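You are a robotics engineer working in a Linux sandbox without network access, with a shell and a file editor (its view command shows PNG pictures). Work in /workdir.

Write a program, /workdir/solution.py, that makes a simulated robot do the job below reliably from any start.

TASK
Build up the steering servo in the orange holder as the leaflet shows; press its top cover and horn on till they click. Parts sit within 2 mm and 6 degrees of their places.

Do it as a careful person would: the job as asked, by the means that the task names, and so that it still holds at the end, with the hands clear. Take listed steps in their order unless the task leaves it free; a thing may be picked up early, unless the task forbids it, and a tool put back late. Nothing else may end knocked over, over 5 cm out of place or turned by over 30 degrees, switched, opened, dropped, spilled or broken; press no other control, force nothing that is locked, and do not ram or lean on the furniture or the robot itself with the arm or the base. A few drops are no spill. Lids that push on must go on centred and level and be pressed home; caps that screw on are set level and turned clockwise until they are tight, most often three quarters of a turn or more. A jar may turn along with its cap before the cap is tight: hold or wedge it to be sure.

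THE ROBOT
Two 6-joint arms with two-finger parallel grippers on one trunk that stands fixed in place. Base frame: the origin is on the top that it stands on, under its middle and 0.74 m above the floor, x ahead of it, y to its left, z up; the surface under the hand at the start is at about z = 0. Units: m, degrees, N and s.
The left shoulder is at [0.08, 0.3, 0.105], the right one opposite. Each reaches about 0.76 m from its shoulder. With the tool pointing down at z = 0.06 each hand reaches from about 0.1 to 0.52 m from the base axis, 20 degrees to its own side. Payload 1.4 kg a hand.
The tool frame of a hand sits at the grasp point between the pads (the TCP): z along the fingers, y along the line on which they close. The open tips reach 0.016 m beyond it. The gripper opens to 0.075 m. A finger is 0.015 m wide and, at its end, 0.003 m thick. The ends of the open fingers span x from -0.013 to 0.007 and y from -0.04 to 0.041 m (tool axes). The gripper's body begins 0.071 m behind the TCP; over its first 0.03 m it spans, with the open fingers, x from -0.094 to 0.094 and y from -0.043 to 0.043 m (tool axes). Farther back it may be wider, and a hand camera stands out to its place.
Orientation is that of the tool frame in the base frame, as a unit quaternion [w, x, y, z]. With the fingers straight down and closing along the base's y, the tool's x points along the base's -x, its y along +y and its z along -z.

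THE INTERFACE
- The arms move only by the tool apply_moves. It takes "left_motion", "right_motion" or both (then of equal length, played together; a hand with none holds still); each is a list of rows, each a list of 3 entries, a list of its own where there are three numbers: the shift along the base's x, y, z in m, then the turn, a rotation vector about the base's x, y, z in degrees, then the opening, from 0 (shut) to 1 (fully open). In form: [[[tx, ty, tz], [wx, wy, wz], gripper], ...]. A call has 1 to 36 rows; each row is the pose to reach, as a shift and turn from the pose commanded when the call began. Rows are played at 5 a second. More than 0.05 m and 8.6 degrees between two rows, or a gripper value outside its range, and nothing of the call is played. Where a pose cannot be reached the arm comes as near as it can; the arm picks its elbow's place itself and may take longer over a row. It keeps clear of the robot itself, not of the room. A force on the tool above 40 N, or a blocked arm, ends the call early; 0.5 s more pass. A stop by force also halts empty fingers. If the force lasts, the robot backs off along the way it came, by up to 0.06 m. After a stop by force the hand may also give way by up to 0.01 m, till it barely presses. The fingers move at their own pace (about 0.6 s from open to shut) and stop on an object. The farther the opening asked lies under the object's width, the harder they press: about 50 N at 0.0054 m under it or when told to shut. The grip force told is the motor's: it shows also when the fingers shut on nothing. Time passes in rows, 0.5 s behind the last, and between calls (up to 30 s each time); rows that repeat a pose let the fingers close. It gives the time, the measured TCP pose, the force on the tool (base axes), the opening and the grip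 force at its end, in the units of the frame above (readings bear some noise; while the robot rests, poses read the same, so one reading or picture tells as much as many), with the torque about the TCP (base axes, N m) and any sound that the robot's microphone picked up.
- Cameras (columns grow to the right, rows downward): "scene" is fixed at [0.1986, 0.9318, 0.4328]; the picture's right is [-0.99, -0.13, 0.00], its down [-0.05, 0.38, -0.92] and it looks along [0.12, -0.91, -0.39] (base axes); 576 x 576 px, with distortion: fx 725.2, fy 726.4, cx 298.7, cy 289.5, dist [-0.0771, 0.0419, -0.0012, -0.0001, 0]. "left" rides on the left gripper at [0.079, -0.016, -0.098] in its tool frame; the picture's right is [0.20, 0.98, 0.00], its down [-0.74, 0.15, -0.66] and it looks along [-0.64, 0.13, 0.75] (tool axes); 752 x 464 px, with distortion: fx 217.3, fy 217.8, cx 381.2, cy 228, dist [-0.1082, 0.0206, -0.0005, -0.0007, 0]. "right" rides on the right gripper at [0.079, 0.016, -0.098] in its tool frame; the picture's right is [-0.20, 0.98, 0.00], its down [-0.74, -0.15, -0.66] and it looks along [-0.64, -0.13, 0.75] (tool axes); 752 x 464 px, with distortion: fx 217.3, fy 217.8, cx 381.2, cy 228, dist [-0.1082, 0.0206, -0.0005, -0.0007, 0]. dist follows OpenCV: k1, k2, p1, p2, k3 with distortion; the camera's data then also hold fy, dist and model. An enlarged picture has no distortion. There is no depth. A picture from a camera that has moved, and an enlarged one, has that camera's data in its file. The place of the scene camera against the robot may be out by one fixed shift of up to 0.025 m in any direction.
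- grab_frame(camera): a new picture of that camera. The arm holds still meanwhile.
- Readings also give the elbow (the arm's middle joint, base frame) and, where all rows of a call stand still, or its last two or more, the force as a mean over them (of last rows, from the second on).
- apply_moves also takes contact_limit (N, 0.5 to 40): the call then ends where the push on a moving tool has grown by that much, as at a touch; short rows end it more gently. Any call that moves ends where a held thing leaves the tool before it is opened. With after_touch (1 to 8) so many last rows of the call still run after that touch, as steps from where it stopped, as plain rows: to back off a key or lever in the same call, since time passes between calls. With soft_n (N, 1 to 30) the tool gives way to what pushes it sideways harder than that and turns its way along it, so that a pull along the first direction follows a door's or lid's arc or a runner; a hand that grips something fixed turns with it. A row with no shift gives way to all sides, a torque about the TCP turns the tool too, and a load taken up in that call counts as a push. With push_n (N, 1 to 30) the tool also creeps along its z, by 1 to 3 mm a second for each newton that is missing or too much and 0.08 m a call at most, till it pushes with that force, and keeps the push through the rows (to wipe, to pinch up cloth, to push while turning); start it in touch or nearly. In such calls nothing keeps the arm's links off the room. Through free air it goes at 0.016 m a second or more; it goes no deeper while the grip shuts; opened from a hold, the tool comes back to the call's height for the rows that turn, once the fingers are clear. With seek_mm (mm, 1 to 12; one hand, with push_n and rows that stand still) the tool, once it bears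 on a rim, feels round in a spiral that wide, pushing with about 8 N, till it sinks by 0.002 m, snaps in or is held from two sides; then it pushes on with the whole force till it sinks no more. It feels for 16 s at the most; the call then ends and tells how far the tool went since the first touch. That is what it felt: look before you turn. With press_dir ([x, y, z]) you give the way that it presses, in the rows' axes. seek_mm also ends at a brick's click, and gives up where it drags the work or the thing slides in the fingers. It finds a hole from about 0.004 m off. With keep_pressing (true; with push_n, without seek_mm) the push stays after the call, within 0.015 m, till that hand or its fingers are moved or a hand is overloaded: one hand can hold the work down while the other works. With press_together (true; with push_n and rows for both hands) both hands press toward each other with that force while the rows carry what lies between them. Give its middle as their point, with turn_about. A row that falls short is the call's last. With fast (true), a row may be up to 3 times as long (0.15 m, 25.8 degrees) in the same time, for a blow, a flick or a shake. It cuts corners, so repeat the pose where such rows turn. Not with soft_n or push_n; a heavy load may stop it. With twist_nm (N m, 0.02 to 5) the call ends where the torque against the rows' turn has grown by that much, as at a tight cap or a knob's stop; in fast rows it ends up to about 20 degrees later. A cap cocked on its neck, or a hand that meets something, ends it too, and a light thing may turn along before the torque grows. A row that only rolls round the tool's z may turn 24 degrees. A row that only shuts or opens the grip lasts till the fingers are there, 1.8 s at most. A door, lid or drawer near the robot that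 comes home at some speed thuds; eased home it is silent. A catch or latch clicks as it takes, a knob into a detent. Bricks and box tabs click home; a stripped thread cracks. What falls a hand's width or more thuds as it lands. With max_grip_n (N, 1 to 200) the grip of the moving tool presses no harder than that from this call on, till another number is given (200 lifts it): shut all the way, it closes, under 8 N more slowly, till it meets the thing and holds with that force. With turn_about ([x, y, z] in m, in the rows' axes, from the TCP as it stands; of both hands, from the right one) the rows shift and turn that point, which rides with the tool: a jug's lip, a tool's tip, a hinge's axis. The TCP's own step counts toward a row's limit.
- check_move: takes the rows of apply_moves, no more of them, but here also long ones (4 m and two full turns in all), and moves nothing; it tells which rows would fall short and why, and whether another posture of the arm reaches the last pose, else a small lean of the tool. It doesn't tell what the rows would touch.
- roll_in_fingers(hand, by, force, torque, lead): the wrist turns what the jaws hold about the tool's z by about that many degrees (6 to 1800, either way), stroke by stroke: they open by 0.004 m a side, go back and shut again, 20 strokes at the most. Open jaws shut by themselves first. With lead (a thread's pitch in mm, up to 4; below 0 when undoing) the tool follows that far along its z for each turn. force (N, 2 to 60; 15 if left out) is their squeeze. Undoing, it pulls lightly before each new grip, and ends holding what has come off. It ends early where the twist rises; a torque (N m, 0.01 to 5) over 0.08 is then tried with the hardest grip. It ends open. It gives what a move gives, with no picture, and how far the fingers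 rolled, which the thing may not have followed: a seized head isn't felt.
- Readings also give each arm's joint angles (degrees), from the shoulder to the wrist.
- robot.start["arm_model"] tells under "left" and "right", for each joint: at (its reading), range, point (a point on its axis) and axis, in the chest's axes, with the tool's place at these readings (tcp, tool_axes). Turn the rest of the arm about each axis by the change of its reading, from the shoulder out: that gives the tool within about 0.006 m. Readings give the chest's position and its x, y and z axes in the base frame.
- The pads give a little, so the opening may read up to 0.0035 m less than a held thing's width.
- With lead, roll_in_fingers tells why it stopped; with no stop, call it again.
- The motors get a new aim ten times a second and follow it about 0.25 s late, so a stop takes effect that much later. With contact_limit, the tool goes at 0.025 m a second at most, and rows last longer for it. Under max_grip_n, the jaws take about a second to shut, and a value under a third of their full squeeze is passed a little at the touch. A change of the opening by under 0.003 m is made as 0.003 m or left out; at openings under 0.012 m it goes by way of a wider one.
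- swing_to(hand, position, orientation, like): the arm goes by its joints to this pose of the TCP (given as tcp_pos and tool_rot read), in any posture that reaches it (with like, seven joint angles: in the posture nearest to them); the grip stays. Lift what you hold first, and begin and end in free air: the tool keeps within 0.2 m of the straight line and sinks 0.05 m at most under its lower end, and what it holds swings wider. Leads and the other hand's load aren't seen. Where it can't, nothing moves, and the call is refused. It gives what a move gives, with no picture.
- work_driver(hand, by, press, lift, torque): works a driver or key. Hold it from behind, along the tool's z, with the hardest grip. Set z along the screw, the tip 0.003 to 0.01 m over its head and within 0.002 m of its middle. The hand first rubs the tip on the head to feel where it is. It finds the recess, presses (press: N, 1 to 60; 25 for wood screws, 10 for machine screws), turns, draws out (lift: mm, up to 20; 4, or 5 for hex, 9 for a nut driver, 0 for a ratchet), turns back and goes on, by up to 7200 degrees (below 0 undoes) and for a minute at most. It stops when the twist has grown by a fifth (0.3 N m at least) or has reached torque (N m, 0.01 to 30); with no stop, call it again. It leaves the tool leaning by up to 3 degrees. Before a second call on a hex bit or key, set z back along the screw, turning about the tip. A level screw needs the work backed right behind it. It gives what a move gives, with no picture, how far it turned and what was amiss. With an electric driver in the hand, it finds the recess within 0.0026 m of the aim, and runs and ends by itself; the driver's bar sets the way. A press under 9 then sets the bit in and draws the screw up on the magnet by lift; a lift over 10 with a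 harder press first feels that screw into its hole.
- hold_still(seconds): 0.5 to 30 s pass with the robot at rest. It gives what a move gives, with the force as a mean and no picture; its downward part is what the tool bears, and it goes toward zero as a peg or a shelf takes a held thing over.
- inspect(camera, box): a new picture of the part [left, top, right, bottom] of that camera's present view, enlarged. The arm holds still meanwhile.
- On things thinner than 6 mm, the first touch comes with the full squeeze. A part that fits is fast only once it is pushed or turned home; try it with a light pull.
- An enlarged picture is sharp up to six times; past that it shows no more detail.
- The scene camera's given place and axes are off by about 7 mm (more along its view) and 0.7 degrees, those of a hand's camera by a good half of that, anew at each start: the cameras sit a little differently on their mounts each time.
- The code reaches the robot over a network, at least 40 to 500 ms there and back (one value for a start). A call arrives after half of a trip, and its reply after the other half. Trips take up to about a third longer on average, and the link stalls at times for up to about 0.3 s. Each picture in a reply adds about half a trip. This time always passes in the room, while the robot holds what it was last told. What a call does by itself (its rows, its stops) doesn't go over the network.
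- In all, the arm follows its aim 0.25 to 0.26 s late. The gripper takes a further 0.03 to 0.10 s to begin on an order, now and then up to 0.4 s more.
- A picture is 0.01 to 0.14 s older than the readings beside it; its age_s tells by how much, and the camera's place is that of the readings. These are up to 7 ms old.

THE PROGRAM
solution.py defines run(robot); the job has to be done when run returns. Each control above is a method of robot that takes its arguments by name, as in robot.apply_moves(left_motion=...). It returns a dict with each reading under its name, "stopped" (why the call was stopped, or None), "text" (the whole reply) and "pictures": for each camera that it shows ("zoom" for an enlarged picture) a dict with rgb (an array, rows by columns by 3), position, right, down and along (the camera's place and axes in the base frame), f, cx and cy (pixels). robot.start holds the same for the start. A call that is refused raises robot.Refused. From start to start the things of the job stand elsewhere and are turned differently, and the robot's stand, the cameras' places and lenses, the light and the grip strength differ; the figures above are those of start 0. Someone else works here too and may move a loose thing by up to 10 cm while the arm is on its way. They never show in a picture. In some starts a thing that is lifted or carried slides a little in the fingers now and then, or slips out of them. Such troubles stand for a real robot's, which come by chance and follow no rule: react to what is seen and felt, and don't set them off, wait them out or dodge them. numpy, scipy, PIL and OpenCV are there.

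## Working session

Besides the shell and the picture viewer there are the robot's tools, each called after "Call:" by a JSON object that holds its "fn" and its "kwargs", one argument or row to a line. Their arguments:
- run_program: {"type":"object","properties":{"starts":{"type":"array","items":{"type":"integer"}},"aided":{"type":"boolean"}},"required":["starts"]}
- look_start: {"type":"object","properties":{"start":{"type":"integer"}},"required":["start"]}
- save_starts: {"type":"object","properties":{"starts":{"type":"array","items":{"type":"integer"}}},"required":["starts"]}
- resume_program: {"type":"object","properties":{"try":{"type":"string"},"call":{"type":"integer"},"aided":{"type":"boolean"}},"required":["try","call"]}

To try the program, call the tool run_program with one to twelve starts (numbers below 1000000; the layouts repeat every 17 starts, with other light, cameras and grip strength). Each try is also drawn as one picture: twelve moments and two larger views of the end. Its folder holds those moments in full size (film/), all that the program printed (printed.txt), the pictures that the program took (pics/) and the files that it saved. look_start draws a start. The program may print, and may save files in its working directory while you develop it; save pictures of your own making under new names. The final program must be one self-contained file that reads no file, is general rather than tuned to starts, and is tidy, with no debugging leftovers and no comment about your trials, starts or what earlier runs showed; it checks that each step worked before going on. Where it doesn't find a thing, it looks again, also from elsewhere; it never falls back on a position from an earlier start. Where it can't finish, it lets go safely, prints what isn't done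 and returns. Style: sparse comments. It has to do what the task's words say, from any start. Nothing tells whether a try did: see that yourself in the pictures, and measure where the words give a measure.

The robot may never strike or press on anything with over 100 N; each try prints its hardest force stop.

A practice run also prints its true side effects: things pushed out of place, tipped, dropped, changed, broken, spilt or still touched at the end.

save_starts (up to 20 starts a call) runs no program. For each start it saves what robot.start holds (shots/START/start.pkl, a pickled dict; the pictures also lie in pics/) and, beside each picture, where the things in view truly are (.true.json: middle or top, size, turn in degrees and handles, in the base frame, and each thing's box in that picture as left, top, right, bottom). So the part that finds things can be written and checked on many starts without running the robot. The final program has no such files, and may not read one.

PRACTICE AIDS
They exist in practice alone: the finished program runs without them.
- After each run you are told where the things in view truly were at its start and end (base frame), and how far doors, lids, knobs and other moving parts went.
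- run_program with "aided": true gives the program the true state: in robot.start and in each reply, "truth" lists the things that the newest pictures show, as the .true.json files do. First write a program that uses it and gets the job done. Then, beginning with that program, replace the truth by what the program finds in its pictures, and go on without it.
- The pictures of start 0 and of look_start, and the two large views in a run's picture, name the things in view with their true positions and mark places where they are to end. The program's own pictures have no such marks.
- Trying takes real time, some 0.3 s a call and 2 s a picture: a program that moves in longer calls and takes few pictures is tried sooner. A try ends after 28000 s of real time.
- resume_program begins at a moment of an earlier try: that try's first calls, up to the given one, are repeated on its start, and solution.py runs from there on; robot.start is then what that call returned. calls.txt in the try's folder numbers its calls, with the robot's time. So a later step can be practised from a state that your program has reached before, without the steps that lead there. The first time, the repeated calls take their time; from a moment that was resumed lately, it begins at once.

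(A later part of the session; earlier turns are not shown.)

Call:
{"fn": "look_start", "kwargs": {
  "start": 12
}}

```text
time: 0.0
left_tcp_pos: [0.3973, 0.2965, 0.1075]
left_tool_rot: [-0.01, 0.0, 1.0, -0.003]
left_contact_force: [-0.6, 0.4, 0.4]
left_ft_torque: [0.0, 0.0, -0.02]
left_opening: 0.0751
left_finger_force: 0.1
left_joint angles: [0.4, 25.6, 0.0, 77.3, 78.3, 89.7, 0.4]
left_elbow: [0.1939, 0.2991, 0.343]
right_tcp_pos: [0.3091, -0.2974, 0.1809]
right_tool_rot: [0.248, -0.002, 0.969, 0.003]
right_contact_force: [0.3, -0.5, -1.2]
right_ft_torque: [0.03, 0.01, -0.01]
right_opening: 0.0751
right_finger_force: 0.0
right_joint angles: [0.5, -20.5, 0.0, 110.4, 61.4, 89.9, 0.3]
right_elbow: [-0.0131, -0.3011, 0.3519]
chest position: [-0.0, 0.0, 0.105]
chest axes: [[1.0, 0.0, 0.0], [0.0, 1.0, 0.0], [0.0, 0.0, 1.0]]
pictures: runs/003_start12/pics/000_scene.png, runs/003_start12/pics/000_right.png, runs/003_start12/pics/000_left.png
```

```bash
cd /workdir; ls runs/002_start12 runs/002_start12/*/; cat runs/002_start12/calls.txt | head -5; cat runs/002_start12/pics/001*.json
```

```text
runs/002_start12:
calls.txt
film
film.png
pics
printed.txt
solution.py

runs/002_start12/film/:
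00_0s.png
01_0s.png
02_0s.png
03_0s.png
04_0s.png
05_0s.png
06_2s.png
07_2s.png
08_2s.png
09_2s.png
10_2s.png
11_2s.png

runs/002_start12/pics/:
000_left.json
000_left.png
000_right.json
000_right.png
000_scene.json
000_scene.png
001_zoom.json
001_zoom.png
002_zoom.json
002_zoom.png
003_zoom.json
003_zoom.png
004_zoom.json
004_zoom.png
005_zoom.json
005_zoom.png
006_zoom.json
006_zoom.png
007_zoom.json
007_zoom.png
008_zoom.json
008_zoom.png
009_zoom.json
009_zoom.png
010_zoom.json
010_zoom.png
011_zoom.json
011_zoom.png
012_zoom.json
012_zoom.png
013_zoom.json
013_zoom.png
014_zoom.json
014_zoom.png
015_zoom.json
015_zoom.png
016_zoom.json
016_zoom.png
1 0.1 s inspect
2 0.2 s inspect
3 0.4 s inspect
4 0.6 s inspect
5 0.7 s inspect
{"position": [-0.1996, -0.1573, 0.8379], "right": [0.2458, -0.9693, 0.0], "down": [-0.7511, -0.1905, -0.6321], "along": [0.6127, 0.1554, -0.7749], "f": 1041.8, "cx": 113.7, "cy": 373.0, "age_s": 0.089}
```

View /workdir/runs/002_start12/film.png

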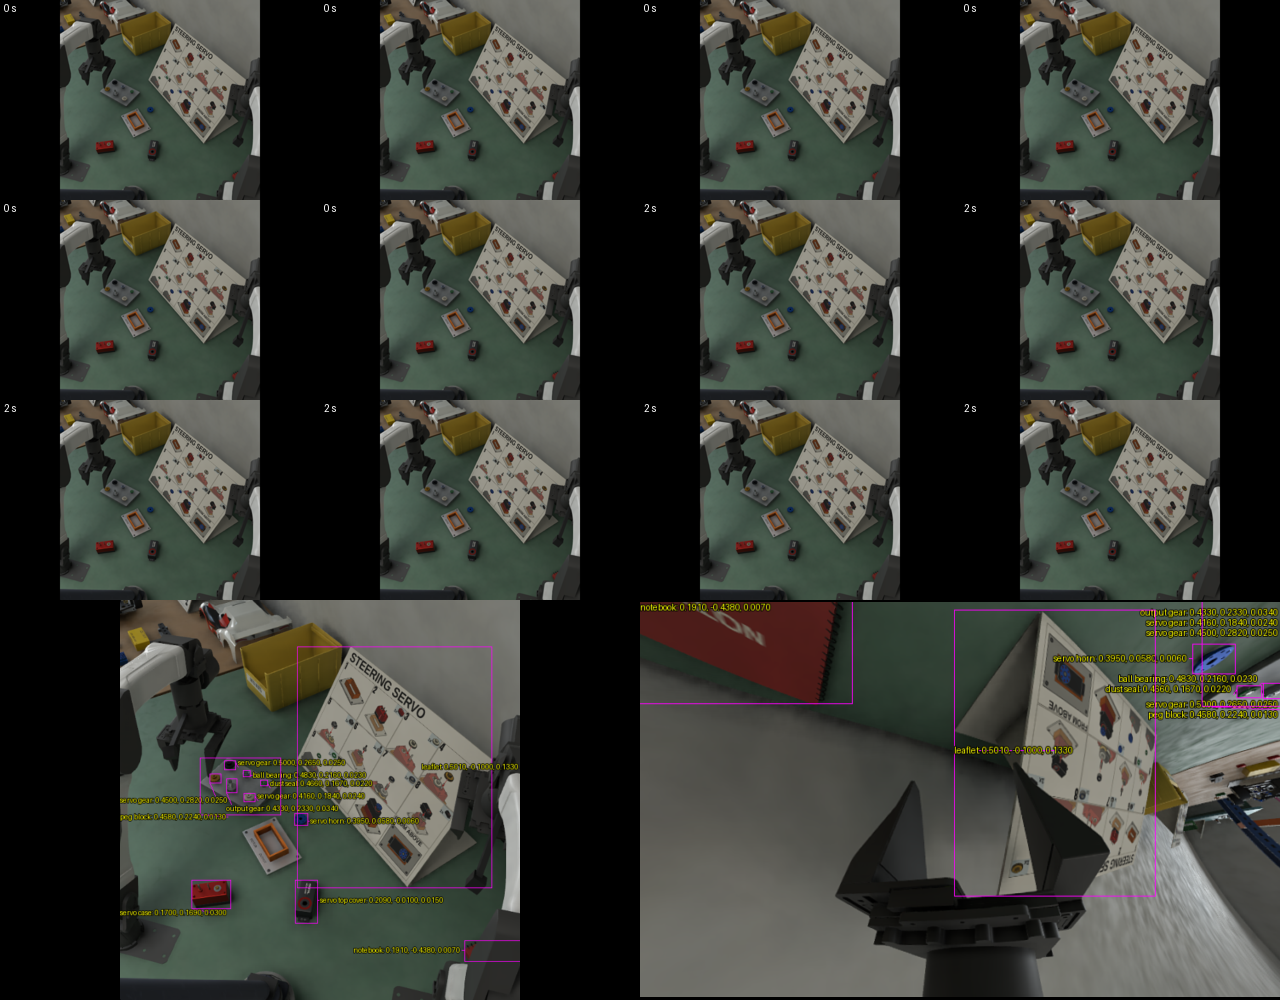

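```bash
cd /workdir; python3 -c "
from PIL import Image
ims=[Image.open(f'runs/002_start12/pics/{i:03d}_zoom.png') for i in range(1,17)]
for k,idx in enumerate([[1,2,3,4,5,6],[7,8,9,10,0,15],[11,12,13,14]]):
    W=Image.new('RGB',(576*3,576*2))
    for j,i in enumerate(idx):
        W.paste(ims[i],((j%3)*576,(j//3)*576))
    W.save(f'pics/leaf{k}.png')
"
```

```text
(no output)
```

View /workdir/pics/leaf0.png

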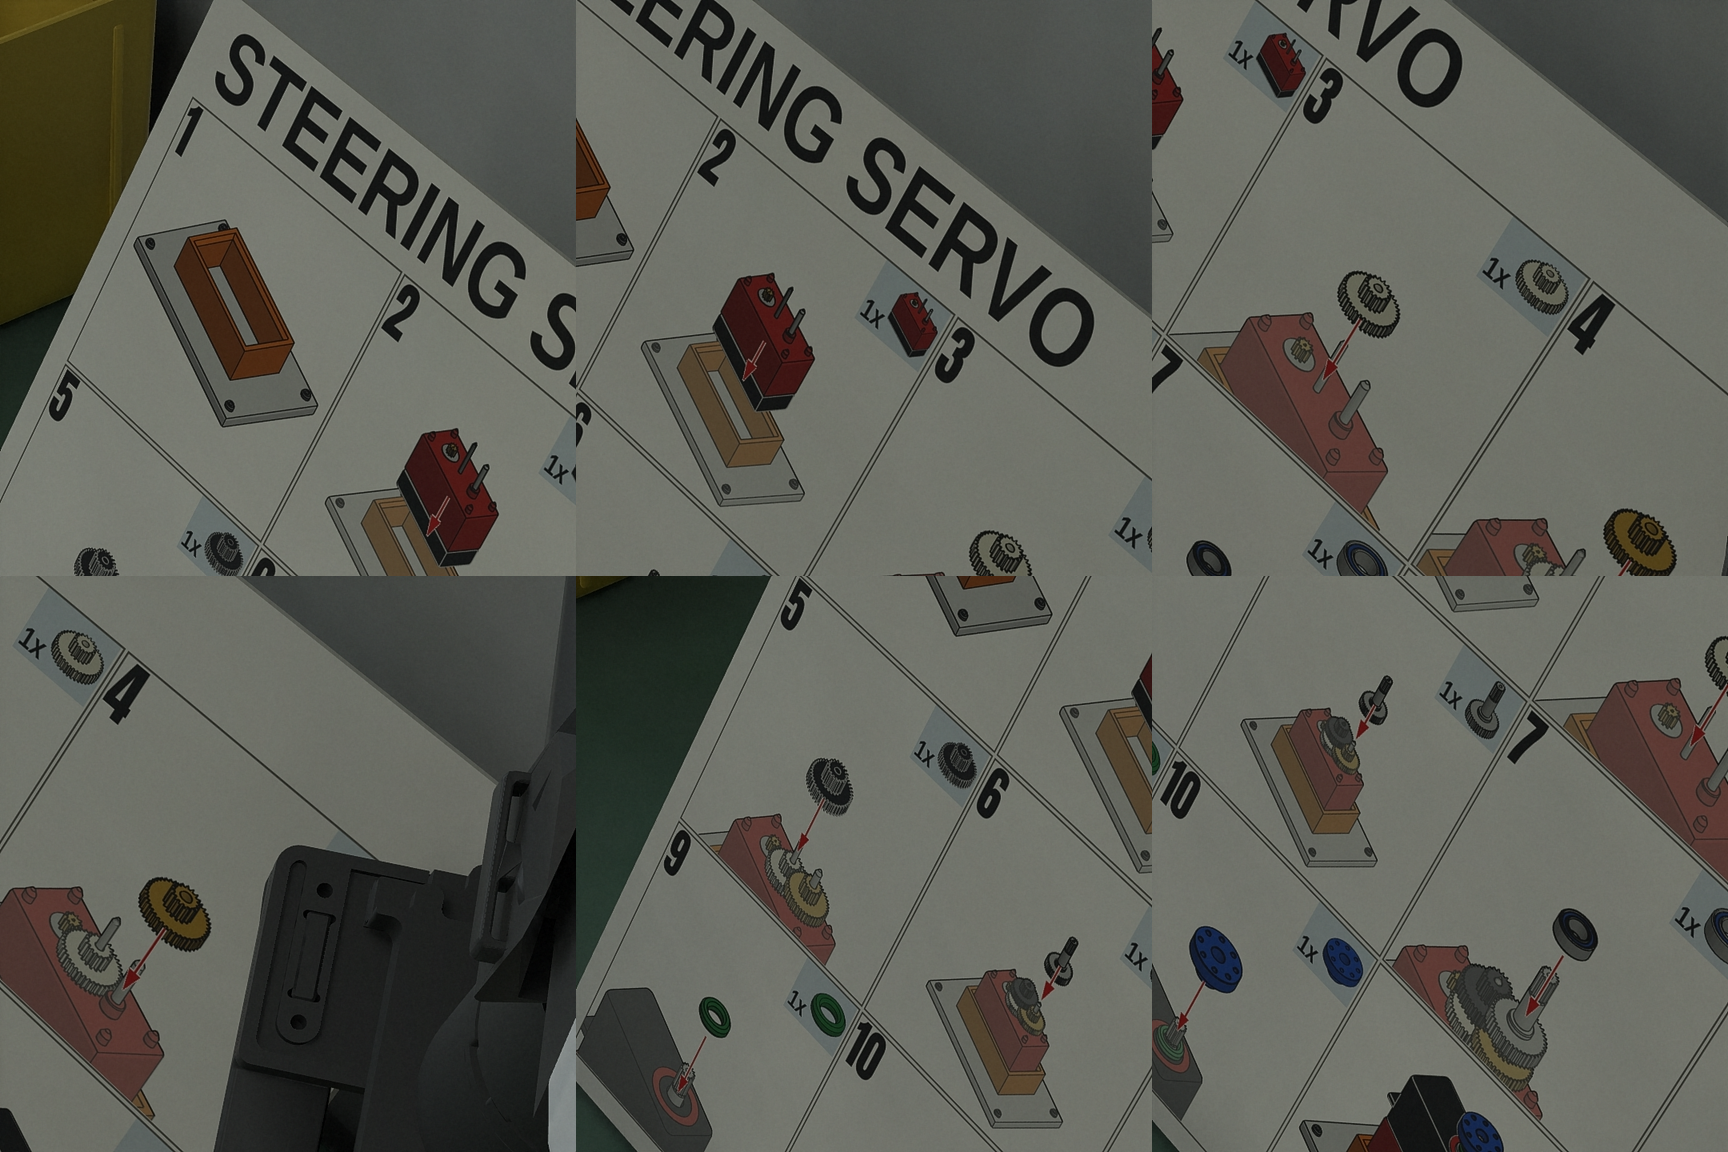

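View /workdir/pics/leaf1.png

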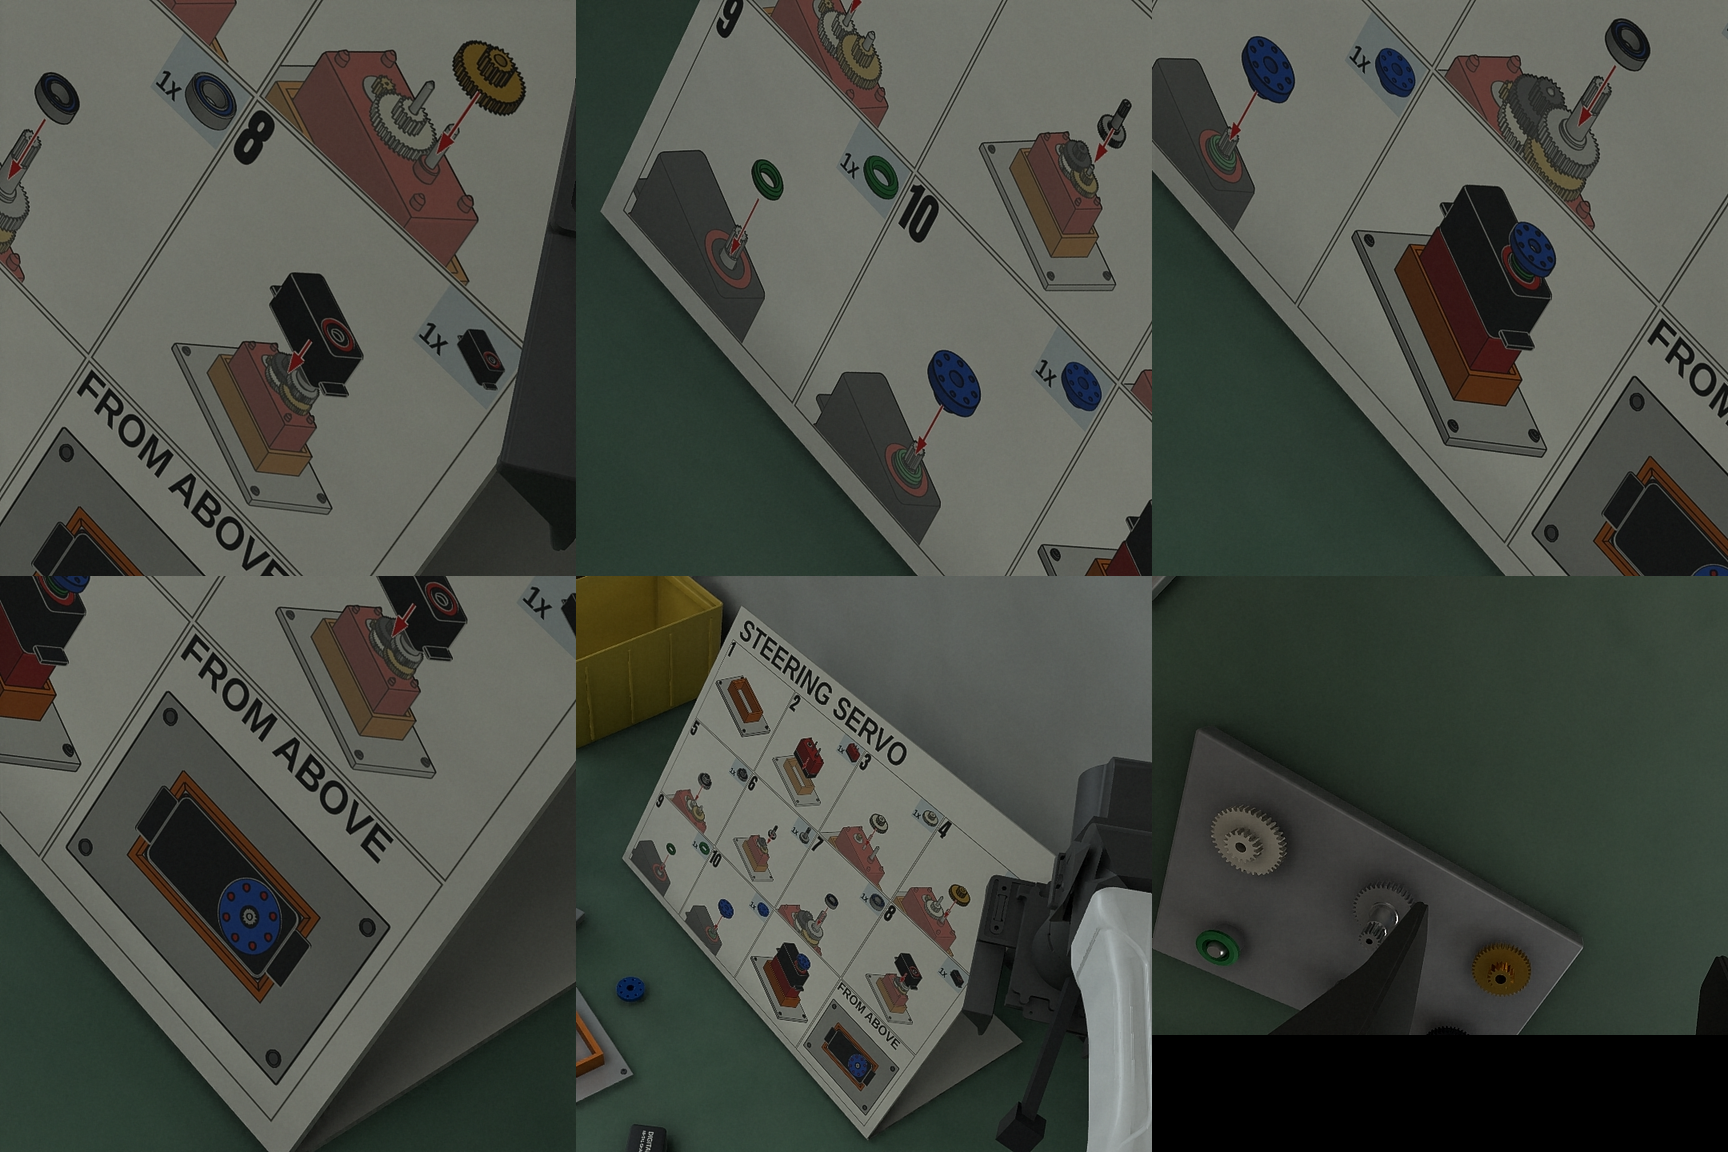

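View /workdir/pics/leaf2.png

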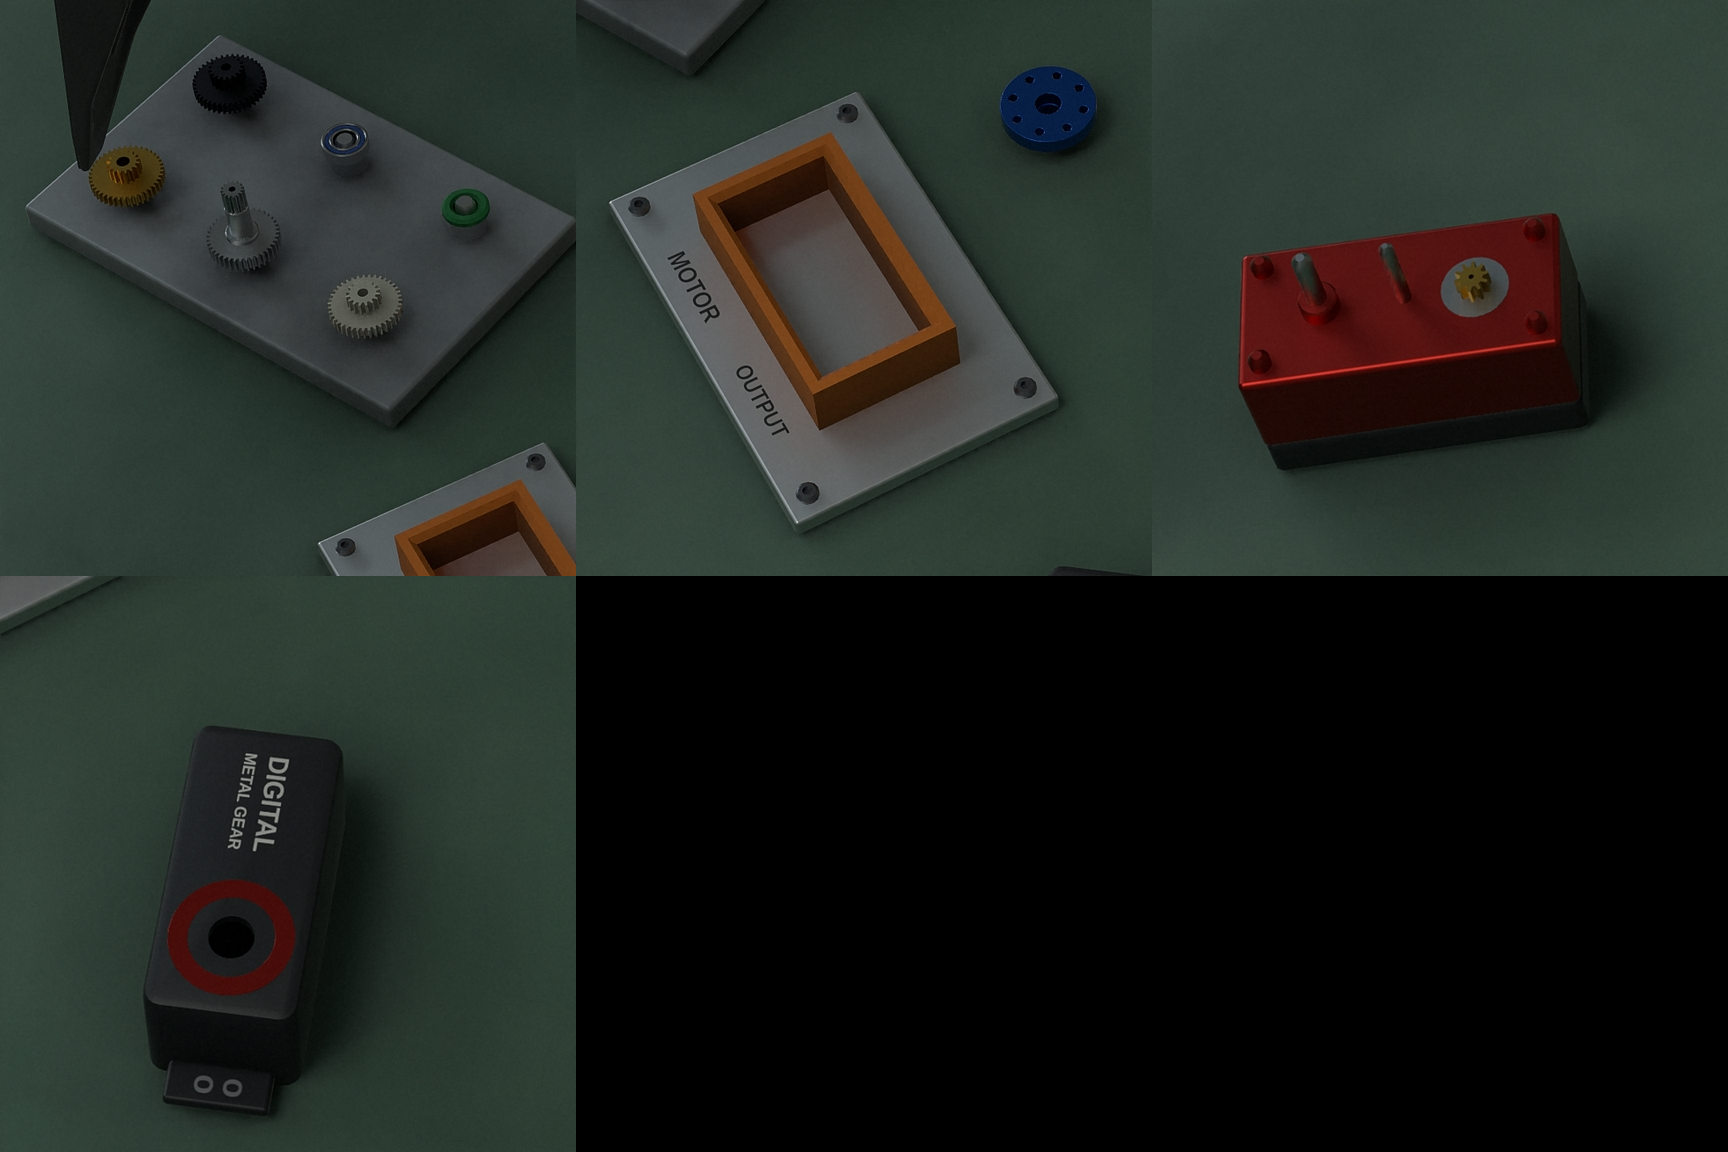

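```bash
cd /workdir; cat > solution.py <<'E'
import numpy as np, pickle
def run(robot):
    L=[]
    def mv(rows,**k):
        r=robot.apply_moves(left_motion=rows,**k)
        L.append((rows,{a:b for a,b in r.items() if a not in('pictures',)}))
        print(rows[-1],r['time'],r['left_tcp_pos'],r['left_tool_rot'],r['left_joint angles'],r['left_contact_force'],r['left_ft_torque'],r['stopped'], list(r['pictures'].keys()) if 'pictures' in r else None)
        return r
    r=mv([[[0,0,0],[0,0,0],1]])
    print(r['text'])
    r=robot.check_move(left_motion=[[[0.2,0,0],[0,0,0],1]]); print(r['text'])
    r=robot.check_move(left_motion=[[[0.01,0,0],[0,0,0],1]]); print(r['text'])
    for ax in range(3):
        for s in (1,-1,1):
            for i in range(8 if s==1 else 16):
                d=[0,0,0]; d[ax]=0.001*s
                mv([[d,[0,0,0],1]]*2)
    r=robot.hold_still(seconds=5); print(r['text'])
    r=robot.swing_to(hand='left',position=[0.35,0.25,0.12],orientation=[0,0,1,0]); print(r['text'])
    pickle.dump(L,open('exp1.pkl','wb'))
E
```

```text
(no output)
```

Call:
{"fn": "run_program", "kwargs": {
  "starts": [0]
}}

```text
start 0: the program ran to its end; ended at 109 s after 101 calls; force stops 0; side effects: none; picture: runs/004_start0/film.png
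truly, at the start (base frame, m): servo case middle [0.268, -0.006, 0.03], turned 123.0 degrees; servo gear middle [0.356, 0.273, 0.024], turned -123.0 degrees; servo gear middle [0.413, 0.36, 0.025], turned -123.0 degrees; servo gear middle [0.457, 0.331, 0.025], turned -123.0 degrees; output gear middle [0.385, 0.317, 0.034], turned -123.0 degrees; ball bearing middle [0.428, 0.288, 0.023], turned -123.0 degrees; dust seal middle [0.399, 0.245, 0.022], turned -123.0 degrees; servo top cover middle [0.221, -0.107, 0.015], turned 56.0 degrees; servo horn middle [0.324, 0.209, 0.006], turned -69.0 degrees; peg block middle [0.406, 0.302, 0.013], turned -123.0 degrees; notebook middle [0.191, -0.438, 0.007], turned -143.0 degrees; leaflet middle [0.562, 0.001, 0.133], turned -126.0 degrees
truly, at the end (base frame, m): servo case middle [0.268, -0.006, 0.03], turned 123.0 degrees; servo gear middle [0.356, 0.273, 0.024], turned -123.0 degrees; servo gear middle [0.413, 0.36, 0.025], turned -123.0 degrees; servo gear middle [0.457, 0.331, 0.025], turned -123.0 degrees; output gear middle [0.385, 0.317, 0.034], turned -123.0 degrees; ball bearing middle [0.428, 0.288, 0.023], turned -123.0 degrees; dust seal middle [0.399, 0.245, 0.022], turned -123.0 degrees; servo top cover middle [0.221, -0.107, 0.015], turned 56.0 degrees; servo horn middle [0.324, 0.209, 0.006], turned -69.0 degrees; peg block middle [0.406, 0.302, 0.013], turned -123.0 degrees; notebook middle [0.191, -0.438, 0.007], turned -143.0 degrees; leaflet middle [0.562, 0.001, 0.133], turned -126.0 degrees
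1] 97.3 [0.3975, 0.2969, 0.105] [-0.01, 0.001, 1.0, -0.001] [0.4, 25.7, 0.0, 77.8, 77.8, 89.9, 0.3] [0.1, 0.8, 0.7] [0.03, 0.01, -0.03] None []
[[0, 0, 0.001], [0, 0, 0], 1] 98.3 [0.3987, 0.2972, 0.1063] [-0.01, 0.0, 1.0, -0.001] [0.4, 25.7, 0.0, 77.3, 78.0, 89.9, 0.4] [-1.3, 0.2, -0.6] [-0.02, -0.01, -0.01] None []
[[0, 0, 0.001], [0, 0, 0], 1] 99.4 [0.3982, 0.2966, 0.1073] [-0.01, 0.001, 1.0, -0.001] [0.5, 25.8, 0.0, 77.1, 78.2, 89.9, 0.4] [-0.7, -0.3, -0.8] [0.0, 0.0, 0.0] None []
[[0, 0, 0.001], [0, 0, 0], 1] 100.4 [0.3973, 0.2968, 0.1084] [-0.011, 0.001, 1.0, -0.001] [0.4, 25.7, 0.0, 77.0, 78.6, 89.9, 0.4] [-1.1, -0.3, 0.7] [0.0, -0.01, 0.0] None []
[[0, 0, 0.001], [0, 0, 0], 1] 101.5 [0.3973, 0.2968, 0.1084] [-0.011, 0.001, 1.0, -0.001] [0.4, 25.7, 0.0, 77.0, 78.6, 89.9, 0.4] [-0.7, 0.9, -0.6] [0.0, 0.01, 0.01] None []
[[0, 0, 0.001], [0, 0, 0], 1] 102.5 [0.3971, 0.2972, 0.1097] [-0.012, 0.0, 1.0, -0.001] [0.4, 25.8, 0.0, 76.6, 79.0, 89.9, 0.4] [-1.8, -0.6, -0.5] [-0.03, 0.02, 0.01] None []
time: 108.2
left_tcp_pos: [0.3972, 0.2971, 0.1099]
left_tool_rot: [-0.011, 0.0, 1.0, -0.001]
left_contact_force: [-1.6, 0.5, -0.7]
left_mean force: [-0.55, -0.01, -0.38]
left_ft_torque: [-0.01, -0.04, 0.02]
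left_opening: 0.0751
left_finger_force: 0.1
left_joint angles: [0.4, 25.7, 0.0, 76.6, 79.0, 89.9, 0.4]
left_elbow: [0.1949, 0.299, 0.343]
right_tcp_pos: [0.3061, -0.2977, 0.1259]
right_tool_rot: [-0.011, 0.001, 1.0, 0.001]
right_contact_force: [-0.6, -1.1, -0.8]
right_mean force: [-0.04, 0.03, 0.08]
right_ft_torque: [0.02, 0.01, 0.0]
right_opening: 0.0751
right_finger_force: 0.1
right_joint angles: [0.4, 5.1, 0.0, 99.4, 76.9, 89.9, 0.5]
right_elbow: [0.1028, -0.3, 0.3682]
chest position: [-0.0, -0.0, 0.105]
chest axes: [[1.0, 0.0, 0.0], [0.0, 1.0, 0.0], [0.0, 0.0, 1.0]]
time: 109.2
left_tcp_pos: [0.3507, 0.2495, 0.1187]
left_tool_rot: [-0.002, 0.0, 1.0, -0.001]
left_contact_force: [2.0, -0.5, 1.2]
left_ft_torque: [-0.03, 0.02, -0.04]
left_opening: 0.0751
left_finger_force: 0.1
left_joint angles: [8.5, 14.7, 0.0, 89.4, 76.0, 89.9, 8.6]
left_elbow: [0.146, 0.2869, 0.36]
right_tcp_pos: [0.3061, -0.2978, 0.1259]
right_tool_rot: [-0.011, 0.001, 1.0, 0.001]
right_contact_force: [0.6, 0.2, 0.2]
right_ft_torque: [0.01, -0.03, 0.02]
right_opening: 0.0751
right_finger_force: 0.1
right_joint angles: [0.4, 5.0, 0.0, 99.4, 76.9, 89.9, 0.5]
right_elbow: [0.1028, -0.3, 0.3682]
chest position: [-0.0, -0.0, 0.105]
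chest axes: [[1.0, 0.0, 0.0], [0.0, 1.0, 0.0], [0.0, 0.0, 1.0]]
```

```bash
cd /workdir; ls runs; ls runs/*start0
```

```text
002_start12
003_start12
004_start0
calls.txt
exp1.pkl
film
film.png
pics
printed.txt
solution.py
```

```bash
cd /workdir; sed -n '20,32p' runs/004_start0/printed.txt | cut -c1-400; python3 -c "
import pickle,numpy as np
L=pickle.load(open('runs/004_start0/exp1.pkl','rb'))
c=np.zeros(3);p0=np.array(L[0][1]['left_tcp_pos'])
for rows,r in L:
    c+=rows[-1][0]
    print(np.round(c*1e3),np.round((r['left_tcp_pos']-p0)*1e3,1),r['left_joint angles'],r['left_contact_force'])
" | awk 'NR<=34 || NR>64'
```

```text
right_elbow: [0.1028, -0.3, 0.3682]
left joints allow a turn about the tool's z of: [120.0, -120.0]
chest position: [-0.0, -0.0, 0.105]
chest axes: [[1.0, 0.0, 0.0], [0.0, 1.0, 0.0], [0.0, 0.0, 1.0]]
left hand would fall short: row 1 (row 1: joint 4 at its end (1 is at the shoulder); short by 0.145 m and 0.0 degrees; no clear posture reaches the last pose from here; it does with the tool turned by [0.0, -30.0, 0.0] degrees about the base axes)
every row is in reach
[[0.001, 0, 0], [0, 0, 0], 1] 2.2 [0.3979, 0.2971, 0.1101] [-0.01, 0.0, 1.0, -0.001] [0.4, 25.7, 0.0, 76.5, 78.9, 89.9, 0.4] [-1.3, 0.2, -1.3] [-0.04, 0.0, -0.02] None []
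[[0.001, 0, 0], [0, 0, 0], 1] 3.2 [0.3984, 0.2971, 0.1106] [-0.01, 0.0, 1.0, -0.001] [0.4, 25.8, 0.0, 76.3, 79.0, 89.9, 0.4] [-2.0, 0.3, -0.4] [-0.03, 0.01, -0.02] None []
[[0.001, 0, 0], [0, 0, 0], 1] 4.3 [0.4, 0.2969, 0.1105] [-0.01, 0.0, 1.0, -0.001] [0.4, 26.1, 0.0, 75.9, 79.1, 89.9, 0.4] [-0.7, 0.2, -0.9] [0.0, 0.0, 0.01] None []
[[0.001, 0, 0], [0, 0, 0], 1] 5.3 [0.4012, 0.297, 0.1109] [-0.009, 0.0, 1.0, -0.001] [0.4, 26.4, 0.0, 75.3, 79.3, 89.9, 0.4] [-0.9, 0.1, -1.0] [0.0, -0.01, -0.01] None []
[[0.001, 0, 0], [0, 0, 0], 1] 6.4 [0.4019, 0.2969, 0.1103] [-0.009, 0.0, 1.0, -0.001] [0.4, 26.6, 0.0, 75.2, 79.3, 89.9, 0.4] [-0.9, 0.2, -0.9] [-0.01, -0.01, 0.0] None []
[[0.001, 0, 0], [0, 0, 0], 1] 7.4 [0.4028, 0.2969, 0.111] [-0.009, 0.0, 1.0, -0.001] [0.4, 26.8, 0.0, 74.8, 79.4, 89.9, 0.4] [-0.9, 1.1, -0.6] [0.0, 0.04, 0.02] None []
[[0.001, 0, 0], [0, 0, 0], 1] 8.7 [0.4049, 0.2973, 0.1105] [-0.008, 0.0, 1.0, -0.001] [0.4, 27.2, 0.0, 74.2, 79.5, 89.9, 0.4] [-0.4, 0.6, -0.5] [0.02, -0.03, -0.02] None []
[0. 0. 0.] [0. 0. 0.] [0.4, 25.7, 0.0, 76.5, 79.0, 89.9, 0.4] [-0.2, -0.2, 0.4]
[1. 0. 0.] [ 0.3  0.  -0.4] [0.4, 25.7, 0.0, 76.5, 78.9, 89.9, 0.4] [-1.3, 0.2, -1.3]
[2. 0. 0.] [0.8 0.  0.1] [0.4, 25.8, 0.0, 76.3, 79.0, 89.9, 0.4] [-2.0, 0.3, -0.4]
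[3. 0. 0.] [ 2.4 -0.2  0. ] [0.4, 26.1, 0.0, 75.9, 79.1, 89.9, 0.4] [-0.7, 0.2, -0.9]
[4. 0. 0.] [ 3.6 -0.1  0.4] [0.4, 26.4, 0.0, 75.3, 79.3, 89.9, 0.4] [-0.9, 0.1, -1.0]
[5. 0. 0.] [ 4.3 -0.2 -0.2] [0.4, 26.6, 0.0, 75.2, 79.3, 89.9, 0.4] [-0.9, 0.2, -0.9]
[6. 0. 0.] [ 5.2 -0.2  0.5] [0.4, 26.8, 0.0, 74.8, 79.4, 89.9, 0.4] [-0.9, 1.1, -0.6]
[7. 0. 0.] [7.3 0.2 0. ] [0.4, 27.2, 0.0, 74.2, 79.5, 89.9, 0.4] [-0.4, 0.6, -0.5]
[8. 0. 0.] [8.2 0.  0.8] [0.4, 27.5, 0.0, 73.6, 79.8, 89.9, 0.4] [-1.2, 0.0, -0.7]
[7. 0. 0.] [ 7.9 -0.2  0.3] [0.4, 27.5, 0.0, 73.8, 79.8, 89.9, 0.4] [0.3, 0.9, 0.0]
[6. 0. 0.] [ 6.   0.1 -0.7] [0.3, 27.4, 0.0, 74.2, 79.8, 89.9, 0.4] [1.4, -0.7, -0.4]
[5. 0. 0.] [ 5.2 -0.1 -0.7] [0.4, 27.3, 0.0, 74.4, 79.8, 89.9, 0.4] [1.5, -1.1, 0.5]
[4. 0. 0.] [ 4.2 -0.2 -0.9] [0.4, 27.0, 0.0, 74.8, 79.7, 89.9, 0.4] [1.8, 0.1, -0.2]
[3. 0. 0.] [ 2.9  0.3 -1.2] [0.3, 26.7, 0.0, 75.3, 79.5, 89.9, 0.3] [1.6, 0.4, 0.3]
[2. 0. 0.] [ 1.9  0.1 -1.2] [0.3, 26.5, 0.0, 75.7, 79.3, 89.9, 0.3] [0.8, -1.1, -0.2]
[1. 0. 0.] [ 1.  -0.1 -1.3] [0.4, 26.2, 0.0, 76.1, 79.2, 89.9, 0.3] [1.3, 0.0, -0.6]
[0. 0. 0.] [ 0.  -0.1 -1.7] [0.4, 26.0, 0.0, 76.5, 79.0, 89.9, 0.3] [1.1, 0.9, -0.2]
[-1.  0.  0.] [-1.   0.5 -0.8] [0.3, 25.8, 0.0, 76.7, 79.1, 89.9, 0.3] [1.5, 0.0, 0.3]
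[-2.  0.  0.] [-1.9 -0.1 -1. ] [0.4, 25.6, 0.0, 77.0, 78.9, 89.9, 0.3] [0.7, 0.2, 0.4]
[-3.  0.  0.] [-3.2 -0.5 -1.3] [0.5, 25.3, 0.0, 77.5, 78.8, 89.9, 0.3] [0.4, 0.2, 0.1]
[-4.  0.  0.] [-4.1  0.  -1. ] [0.4, 25.0, 0.0, 77.8, 78.7, 89.9, 0.3] [0.9, 0.0, 0.6]
[-5.  0.  0.] [-4.1  0.  -1. ] [0.4, 25.0, 0.0, 77.8, 78.7, 89.9, 0.3] [-0.1, 0.2, 1.1]
[-6.  0.  0.] [-5.8  0.1 -1.4] [0.4, 24.7, 0.0, 78.3, 78.6, 89.9, 0.3] [0.8, -0.1, -0.4]
[-7.  0.  0.] [-6.8  0.1 -1.3] [0.4, 24.4, 0.0, 78.8, 78.4, 89.9, 0.3] [1.4, 0.3, 0.3]
[-8.  0.  0.] [-8.   0.  -0.9] [0.4, 24.2, 0.0, 79.0, 78.4, 89.9, 0.3] [0.1, 0.1, 0.7]
[-7.  0.  0.] [-7.9  0.1 -1. ] [0.4, 24.2, 0.0, 79.0, 78.4, 89.9, 0.3] [-0.5, 0.1, 0.5]
[-6.  0.  0.] [-6.9  0.5 -0.5] [0.4, 24.2, 0.0, 78.8, 78.4, 89.9, 0.3] [-0.8, 0.0, -0.8]
[-5.  0.  0.] [-5.7  0.4 -0.1] [0.3, 24.3, 0.0, 78.5, 78.4, 89.9, 0.3] [-1.2, -0.3, 0.2]
[-4.  0.  0.] [-4.1  0.5  0.4] [0.3, 24.6, 0.0, 78.0, 78.5, 89.9, 0.3] [-0.2, -0.2, -0.3]
[-3.  0.  0.] [-3.4  0.1  0.4] [0.4, 24.8, 0.0, 77.7, 78.6, 89.9, 0.3] [-1.0, 0.1, -0.2]
[-2.  0.  0.] [-2.7  0.1  0.4] [0.4, 24.9, 0.0, 77.5, 78.6, 89.9, 0.3] [-0.3, -0.5, 0.1]
[-1.  0.  0.] [-1.1 -0.1  0.7] [0.4, 25.3, 0.0, 76.9, 78.9, 89.9, 0.3] [-0.7, -0.9, 0.1]
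[0. 0. 0.] [-0.6  0.1  0.3] [0.4, 25.4, 0.0, 76.7, 78.9, 89.9, 0.3] [-1.1, 0.2, -0.8]
[0. 1. 0.] [0.2 0.8 1.3] [0.3, 25.5, 0.0, 76.4, 79.0, 89.9, 0.3] [-0.3, 1.0, 0.0]
[0. 0. 0.] [-0.1  0.1  0. ] [0.4, 25.6, 0.0, 76.6, 79.0, 89.9, 0.4] [0.1, 0.2, -0.1]
[0. 0. 1.] [-0.5 -0.2  0.4] [0.4, 25.6, 0.0, 76.5, 79.2, 89.9, 0.4] [-0.3, 0.4, 0.4]
[0. 0. 2.] [-0.4 -0.2  0.4] [0.4, 25.6, 0.0, 76.5, 79.2, 89.9, 0.4] [-1.0, 0.4, 0.1]
[0. 0. 3.] [ 0.3 -0.5  2.9] [0.4, 25.6, 0.0, 75.9, 79.5, 89.9, 0.4] [0.3, 0.0, -0.2]
[0. 0. 4.] [ 0.  -0.4  4. ] [0.5, 25.6, 0.0, 75.6, 79.8, 89.9, 0.4] [-0.2, -1.2, -0.4]
[0. 0. 5.] [-0.3 -0.4  5. ] [0.5, 25.6, 0.0, 75.4, 80.1, 89.9, 0.4] [-1.2, -0.6, -0.4]
[0. 0. 6.] [-0.4 -0.4  5.7] [0.5, 25.6, 0.0, 75.3, 80.3, 89.9, 0.4] [-0.8, 0.4, -0.5]
[0. 0. 7.] [ 0.2 -0.4  7.6] [0.4, 25.7, 0.0, 74.8, 80.6, 89.9, 0.4] [-0.6, -0.9, -0.5]
[0. 0. 8.] [-0.1 -0.3  8.5] [0.5, 25.7, 0.0, 74.6, 80.8, 89.9, 0.4] [-1.3, -1.4, -1.6]
[0. 0. 7.] [ 0.2 -0.5  8.3] [0.5, 25.7, 0.0, 74.6, 80.8, 89.9, 0.4] [-2.6, 0.8, -0.9]
[0. 0. 6.] [ 0.6 -0.4  8. ] [0.5, 25.7, 0.0, 74.7, 80.6, 89.9, 0.4] [0.9, -0.2, -0.4]
[0. 0. 5.] [-0.8 -0.4  5.1] [0.5, 25.7, 0.0, 75.4, 80.2, 89.9, 0.4] [0.6, 0.8, 0.0]
[0. 0. 4.] [-0.4 -0.3  5. ] [0.5, 25.7, 0.0, 75.4, 80.1, 89.9, 0.4] [-0.1, 0.6, -0.3]
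[0. 0. 3.] [-0.4  0.1  3.5] [0.4, 25.7, 0.0, 75.7, 79.8, 89.9, 0.4] [-0.1, 0.2, 0.3]
[0. 0. 2.] [ 0.4 -0.8  3.4] [0.5, 25.6, 0.0, 75.8, 79.6, 89.9, 0.4] [3.2, 0.5, 1.1]
[0. 0. 1.] [ 0.4 -0.5  2.1] [0.4, 25.7, 0.0, 76.0, 79.4, 89.9, 0.4] [-0.3, 0.3, 0.8]
[0. 0. 0.] [-0.1  0.   0.4] [0.4, 25.7, 0.0, 76.5, 79.1, 89.9, 0.4] [0.5, 0.0, 0.8]
[ 0.  0. -1.] [ 0.2 -0.2 -0.3] [0.4, 25.7, 0.0, 76.6, 78.9, 89.9, 0.4] [0.8, 0.2, 0.5]
[ 0.  0. -2.] [-0.2  0.1 -1.8] [0.4, 25.7, 0.0, 76.9, 78.6, 89.9, 0.3] [-0.7, -0.6, -0.2]
[ 0.  0. -3.] [ 0.   0.2 -3.1] [0.3, 25.7, 0.0, 77.2, 78.4, 89.9, 0.3] [1.4, 0.2, 0.0]
[ 0.  0. -4.] [ 0.1  0.  -3.8] [0.4, 25.7, 0.0, 77.4, 78.2, 89.9, 0.3] [0.0, 0.0, 0.8]
[ 0.  0. -5.] [ 0.2 -0.3 -4.9] [0.4, 25.7, 0.0, 77.6, 77.9, 89.9, 0.4] [0.4, 0.0, 0.5]
[ 0.  0. -6.] [ 0.4 -0.3 -5. ] [0.4, 25.7, 0.0, 77.6, 77.8, 89.9, 0.3] [0.0, 0.0, -0.4]
[ 0.  0. -7.] [ 0.7 -0.2 -6.2] [0.4, 25.7, 0.0, 77.8, 77.6, 89.9, 0.3] [0.4, -0.8, 0.6]
[ 0.  0. -8.] [ 0.7  0.2 -6.9] [0.4, 25.7, 0.0, 78.0, 77.4, 89.9, 0.3] [-0.4, 0.4, 1.0]
[ 0.  0. -7.] [ 0.4 -0.1 -6.8] [0.4, 25.7, 0.0, 78.0, 77.4, 89.9, 0.3] [0.0, -0.1, -0.5]
[ 0.  0. -6.] [ 0.2 -0.1 -5.9] [0.4, 25.7, 0.0, 77.8, 77.6, 89.9, 0.3] [-1.1, -0.7, -0.3]
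[ 0.  0. -5.] [-0.1 -0.2 -5.5] [0.4, 25.7, 0.0, 77.8, 77.8, 89.9, 0.3] [0.1, 0.8, 0.7]
[ 0.  0. -4.] [ 1.1  0.1 -4.2] [0.4, 25.7, 0.0, 77.3, 78.0, 89.9, 0.4] [-1.3, 0.2, -0.6]
[ 0.  0. -3.] [ 0.6 -0.5 -3.2] [0.5, 25.8, 0.0, 77.1, 78.2, 89.9, 0.4] [-0.7, -0.3, -0.8]
[ 0.  0. -2.] [-0.3 -0.3 -2.1] [0.4, 25.7, 0.0, 77.0, 78.6, 89.9, 0.4] [-1.1, -0.3, 0.7]
[ 0.  0. -1.] [-0.3 -0.3 -2.1] [0.4, 25.7, 0.0, 77.0, 78.6, 89.9, 0.4] [-0.7, 0.9, -0.6]
[0. 0. 0.] [-0.5  0.1 -0.8] [0.4, 25.8, 0.0, 76.6, 79.0, 89.9, 0.4] [-1.8, -0.6, -0.5]
```

```bash
cd /workdir; cat > kin.py <<'E'
import numpy as np, pickle
from scipy.spatial.transform import Rotation as Ro
d=pickle.load(open('shots/0/start.pkl','rb'))
for h in ('left','right'):
    m=d['arm_model'][h]
    P=np.array(m['point']);A=np.array(m['axis']);at=np.array(m['at'])
    def fk(q):
        T=np.eye(4)
        for i in range(7):
            if i==2: continue
            R=Ro.from_rotvec(A[i]/np.linalg.norm(A[i])*np.radians(q[i]-at[i])).as_matrix()
            M=np.eye(4);M[:3,:3]=R;M[:3,3]=P[i]-R@P[i]
            T=T@M
            print('   ',i,np.round(T[:3,:3]@P[i]+T[:3,3],4),np.round(T[:3,:3]@A[i],3))
        return np.round(T[:3,:3]@m['tcp']+T[:3,3],4), np.round(T[:3,:3]@np.array(m['tool_axes']).T,3)
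    print(h,fk([0,0,0,90,90,90,0]))
E
python3 kin.py
cat > solution.py <<'E'
import numpy as np, pickle, cv2
from scipy.spatial.transform import Rotation as Ro
R0=np.diag([-1.,1,-1])
def ori(yaw,lean=0): return Ro.from_euler('ZY',[yaw,-lean],degrees=True).as_matrix()@R0
def q2R(q): return Ro.from_quat([q[1],q[2],q[3],q[0]]).as_matrix()
class A:
    def __init__(s,robot,h):
        s.robot=robot;s.h=h;s.r=robot.start;s.g=1;s.pic=robot.start['pictures'][h]
        p=s.pic;P,R=s.pose()
        s.cp=R.T@(p['position']-P);s.cR=R.T@np.array([p['right'],p['down'],p['along']]).T
    def pose(s): return np.array(s.r[s.h+'_tcp_pos']),q2R(s.r[s.h+'_tool_rot'])
    def go(s,p,R,g=None,**k):
        if g is not None: s.g=g
        P,Q=s.pose();d=np.array(p)-P;w=Ro.from_matrix(R@Q.T).as_rotvec(degrees=True)
        n=int(max(np.linalg.norm(d)/.03,np.linalg.norm(w)/7))+1
        rows=[[list(d*(i+1)/n),list(w*(i+1)/n),s.g] for i in range(n)]
        s.r=s.robot.apply_moves(**{s.h+'_motion':rows+rows[-1:]},**k)
        P,Q=s.pose()
        print(np.round(p,3),np.round((P-p)*1e3,1),np.round(Ro.from_matrix(R@Q.T).as_rotvec(degrees=True),1),s.r[s.h+'_joint angles'],s.r['stopped'])
    def zoom(s,X,z):
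        P,R=s.pose();c=(R@s.cR).T@(X-P-R@s.cp);x=c[:2]/c[2];r2=x@x;k=s.pic['dist']
        u=x*(1+k[0]*r2+k[1]*r2*r2)*s.pic['f']+[s.pic['cx'],s.pic['cy']]
        w,h=376/z,230/z
        u=np.clip(u,[w,h],[751-w,463-h])
        return s.robot.inspect(camera=s.h,box=[int(u[0]-w),int(u[1]-h),int(u[0]+w),int(u[1]+h)])
def run(robot):
    a=A(robot,'left');L=[]
    def shot(name,X,z):
        r=a.zoom(np.array(X),z);L.append((name,{k:v for k,v in a.r.items() if k!='pictures'},r['pictures']['zoom']))
    def full(name):
        r=robot.grab_frame(camera='left');L.append((name,{k:v for k,v in a.r.items() if k!='pictures'},r['pictures']['left']))
    for g in (1,.6,.3,0):
        a.go([.35,.28,.12],ori(0),g);a.go([.35,.28,.12],ori(0),g);full('fing');P,R=a.pose();shot('fingz',P+R[:,2]*.01,1.8 if g>.5 else 4)
    a.g=1
    H=np.array([.325,.12,.01])
    for yaw,lean in((-36,0),(50,0),(-120,0),(0,15),(-80,15),(-36,35)):
        a.go(H+[0,0,.10],ori(yaw,lean));a.go(H+[0,0,.06],ori(yaw,lean));full('holder');shot('holderz',H,2);a.go(H+[0,0,.10],ori(yaw,lean))
    for name,X,zs in(('case',[.268,-.006,.045],(3,)),('cover',[.221,-.107,.025],(3,)),('horn',[.324,.209,.008],(5,))):
        X=np.array(X);az=np.degrees(np.arctan2(X[1]-.3,X[0]-.06))
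        for yaw,lean in((0,0),(70,0),(-70,0),(0,35)):
            a.go([X[0],X[1],.13],ori(az+yaw,lean));a.go(X+[0,0,.05],ori(az+yaw,lean));shot(name,X,zs[0]);a.go([X[0],X[1],.13],ori(az+yaw,lean))
    G=np.array([[.356,.273,.024],[.413,.36,.025],[.457,.331,.025],[.385,.317,.034],[.428,.288,.023],[.399,.245,.022]])
    B=np.array([.406,.302,.02])
    for yaw,lean in((0,0),(60,0),(-70,0),(-33,40)):
        a.go(B+[0,0,.1],ori(yaw,lean));a.go(B+[0,0,.07],ori(yaw,lean));full('block');shot('blockz',B,1.7)
        for i,g in enumerate(G): shot('g%d'%i,g,6)
        a.go(B+[0,0,.1],ori(yaw,lean))
    pickle.dump(L,open('exp2.pkl','wb'))
E
```

```text
    0 [ 0.06    0.3    -0.0409] [ 0.  0. -1.]
    1 [0.08 0.3  0.  ] [0. 1. 0.]
    3 [0.08   0.2999 0.264 ] [0. 1. 0.]
    4 [0.325 0.3   0.324] [ 0.  1. -0.]
    5 [0.3644 0.3    0.2501] [ 1. -0.  0.]
    6 [0.325  0.3    0.2148] [-0.  0.  1.]
left (array([0.281 , 0.3   , 0.0838]), array([[-1.,  0.,  0.],
       [ 0.,  1., -0.],
       [-0., -0., -1.]]))
    0 [ 0.06   -0.3    -0.0409] [0. 0. 1.]
    1 [ 0.08   -0.2999 -0.    ] [-0.  1.  0.]
    3 [ 0.08  -0.3    0.264] [-0.  1. -0.]
    4 [ 0.325 -0.3    0.324] [-0.  1. -0.]
    5 [ 0.3645 -0.3     0.25  ] [-1. -0. -0.]
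    6 [ 0.325  -0.3     0.2147] [ 0. -0. -1.]
right (array([ 0.281 , -0.3   ,  0.0837]), array([[-1., -0.,  0.],
       [-0.,  1., -0.],
       [-0., -0., -1.]]))
```

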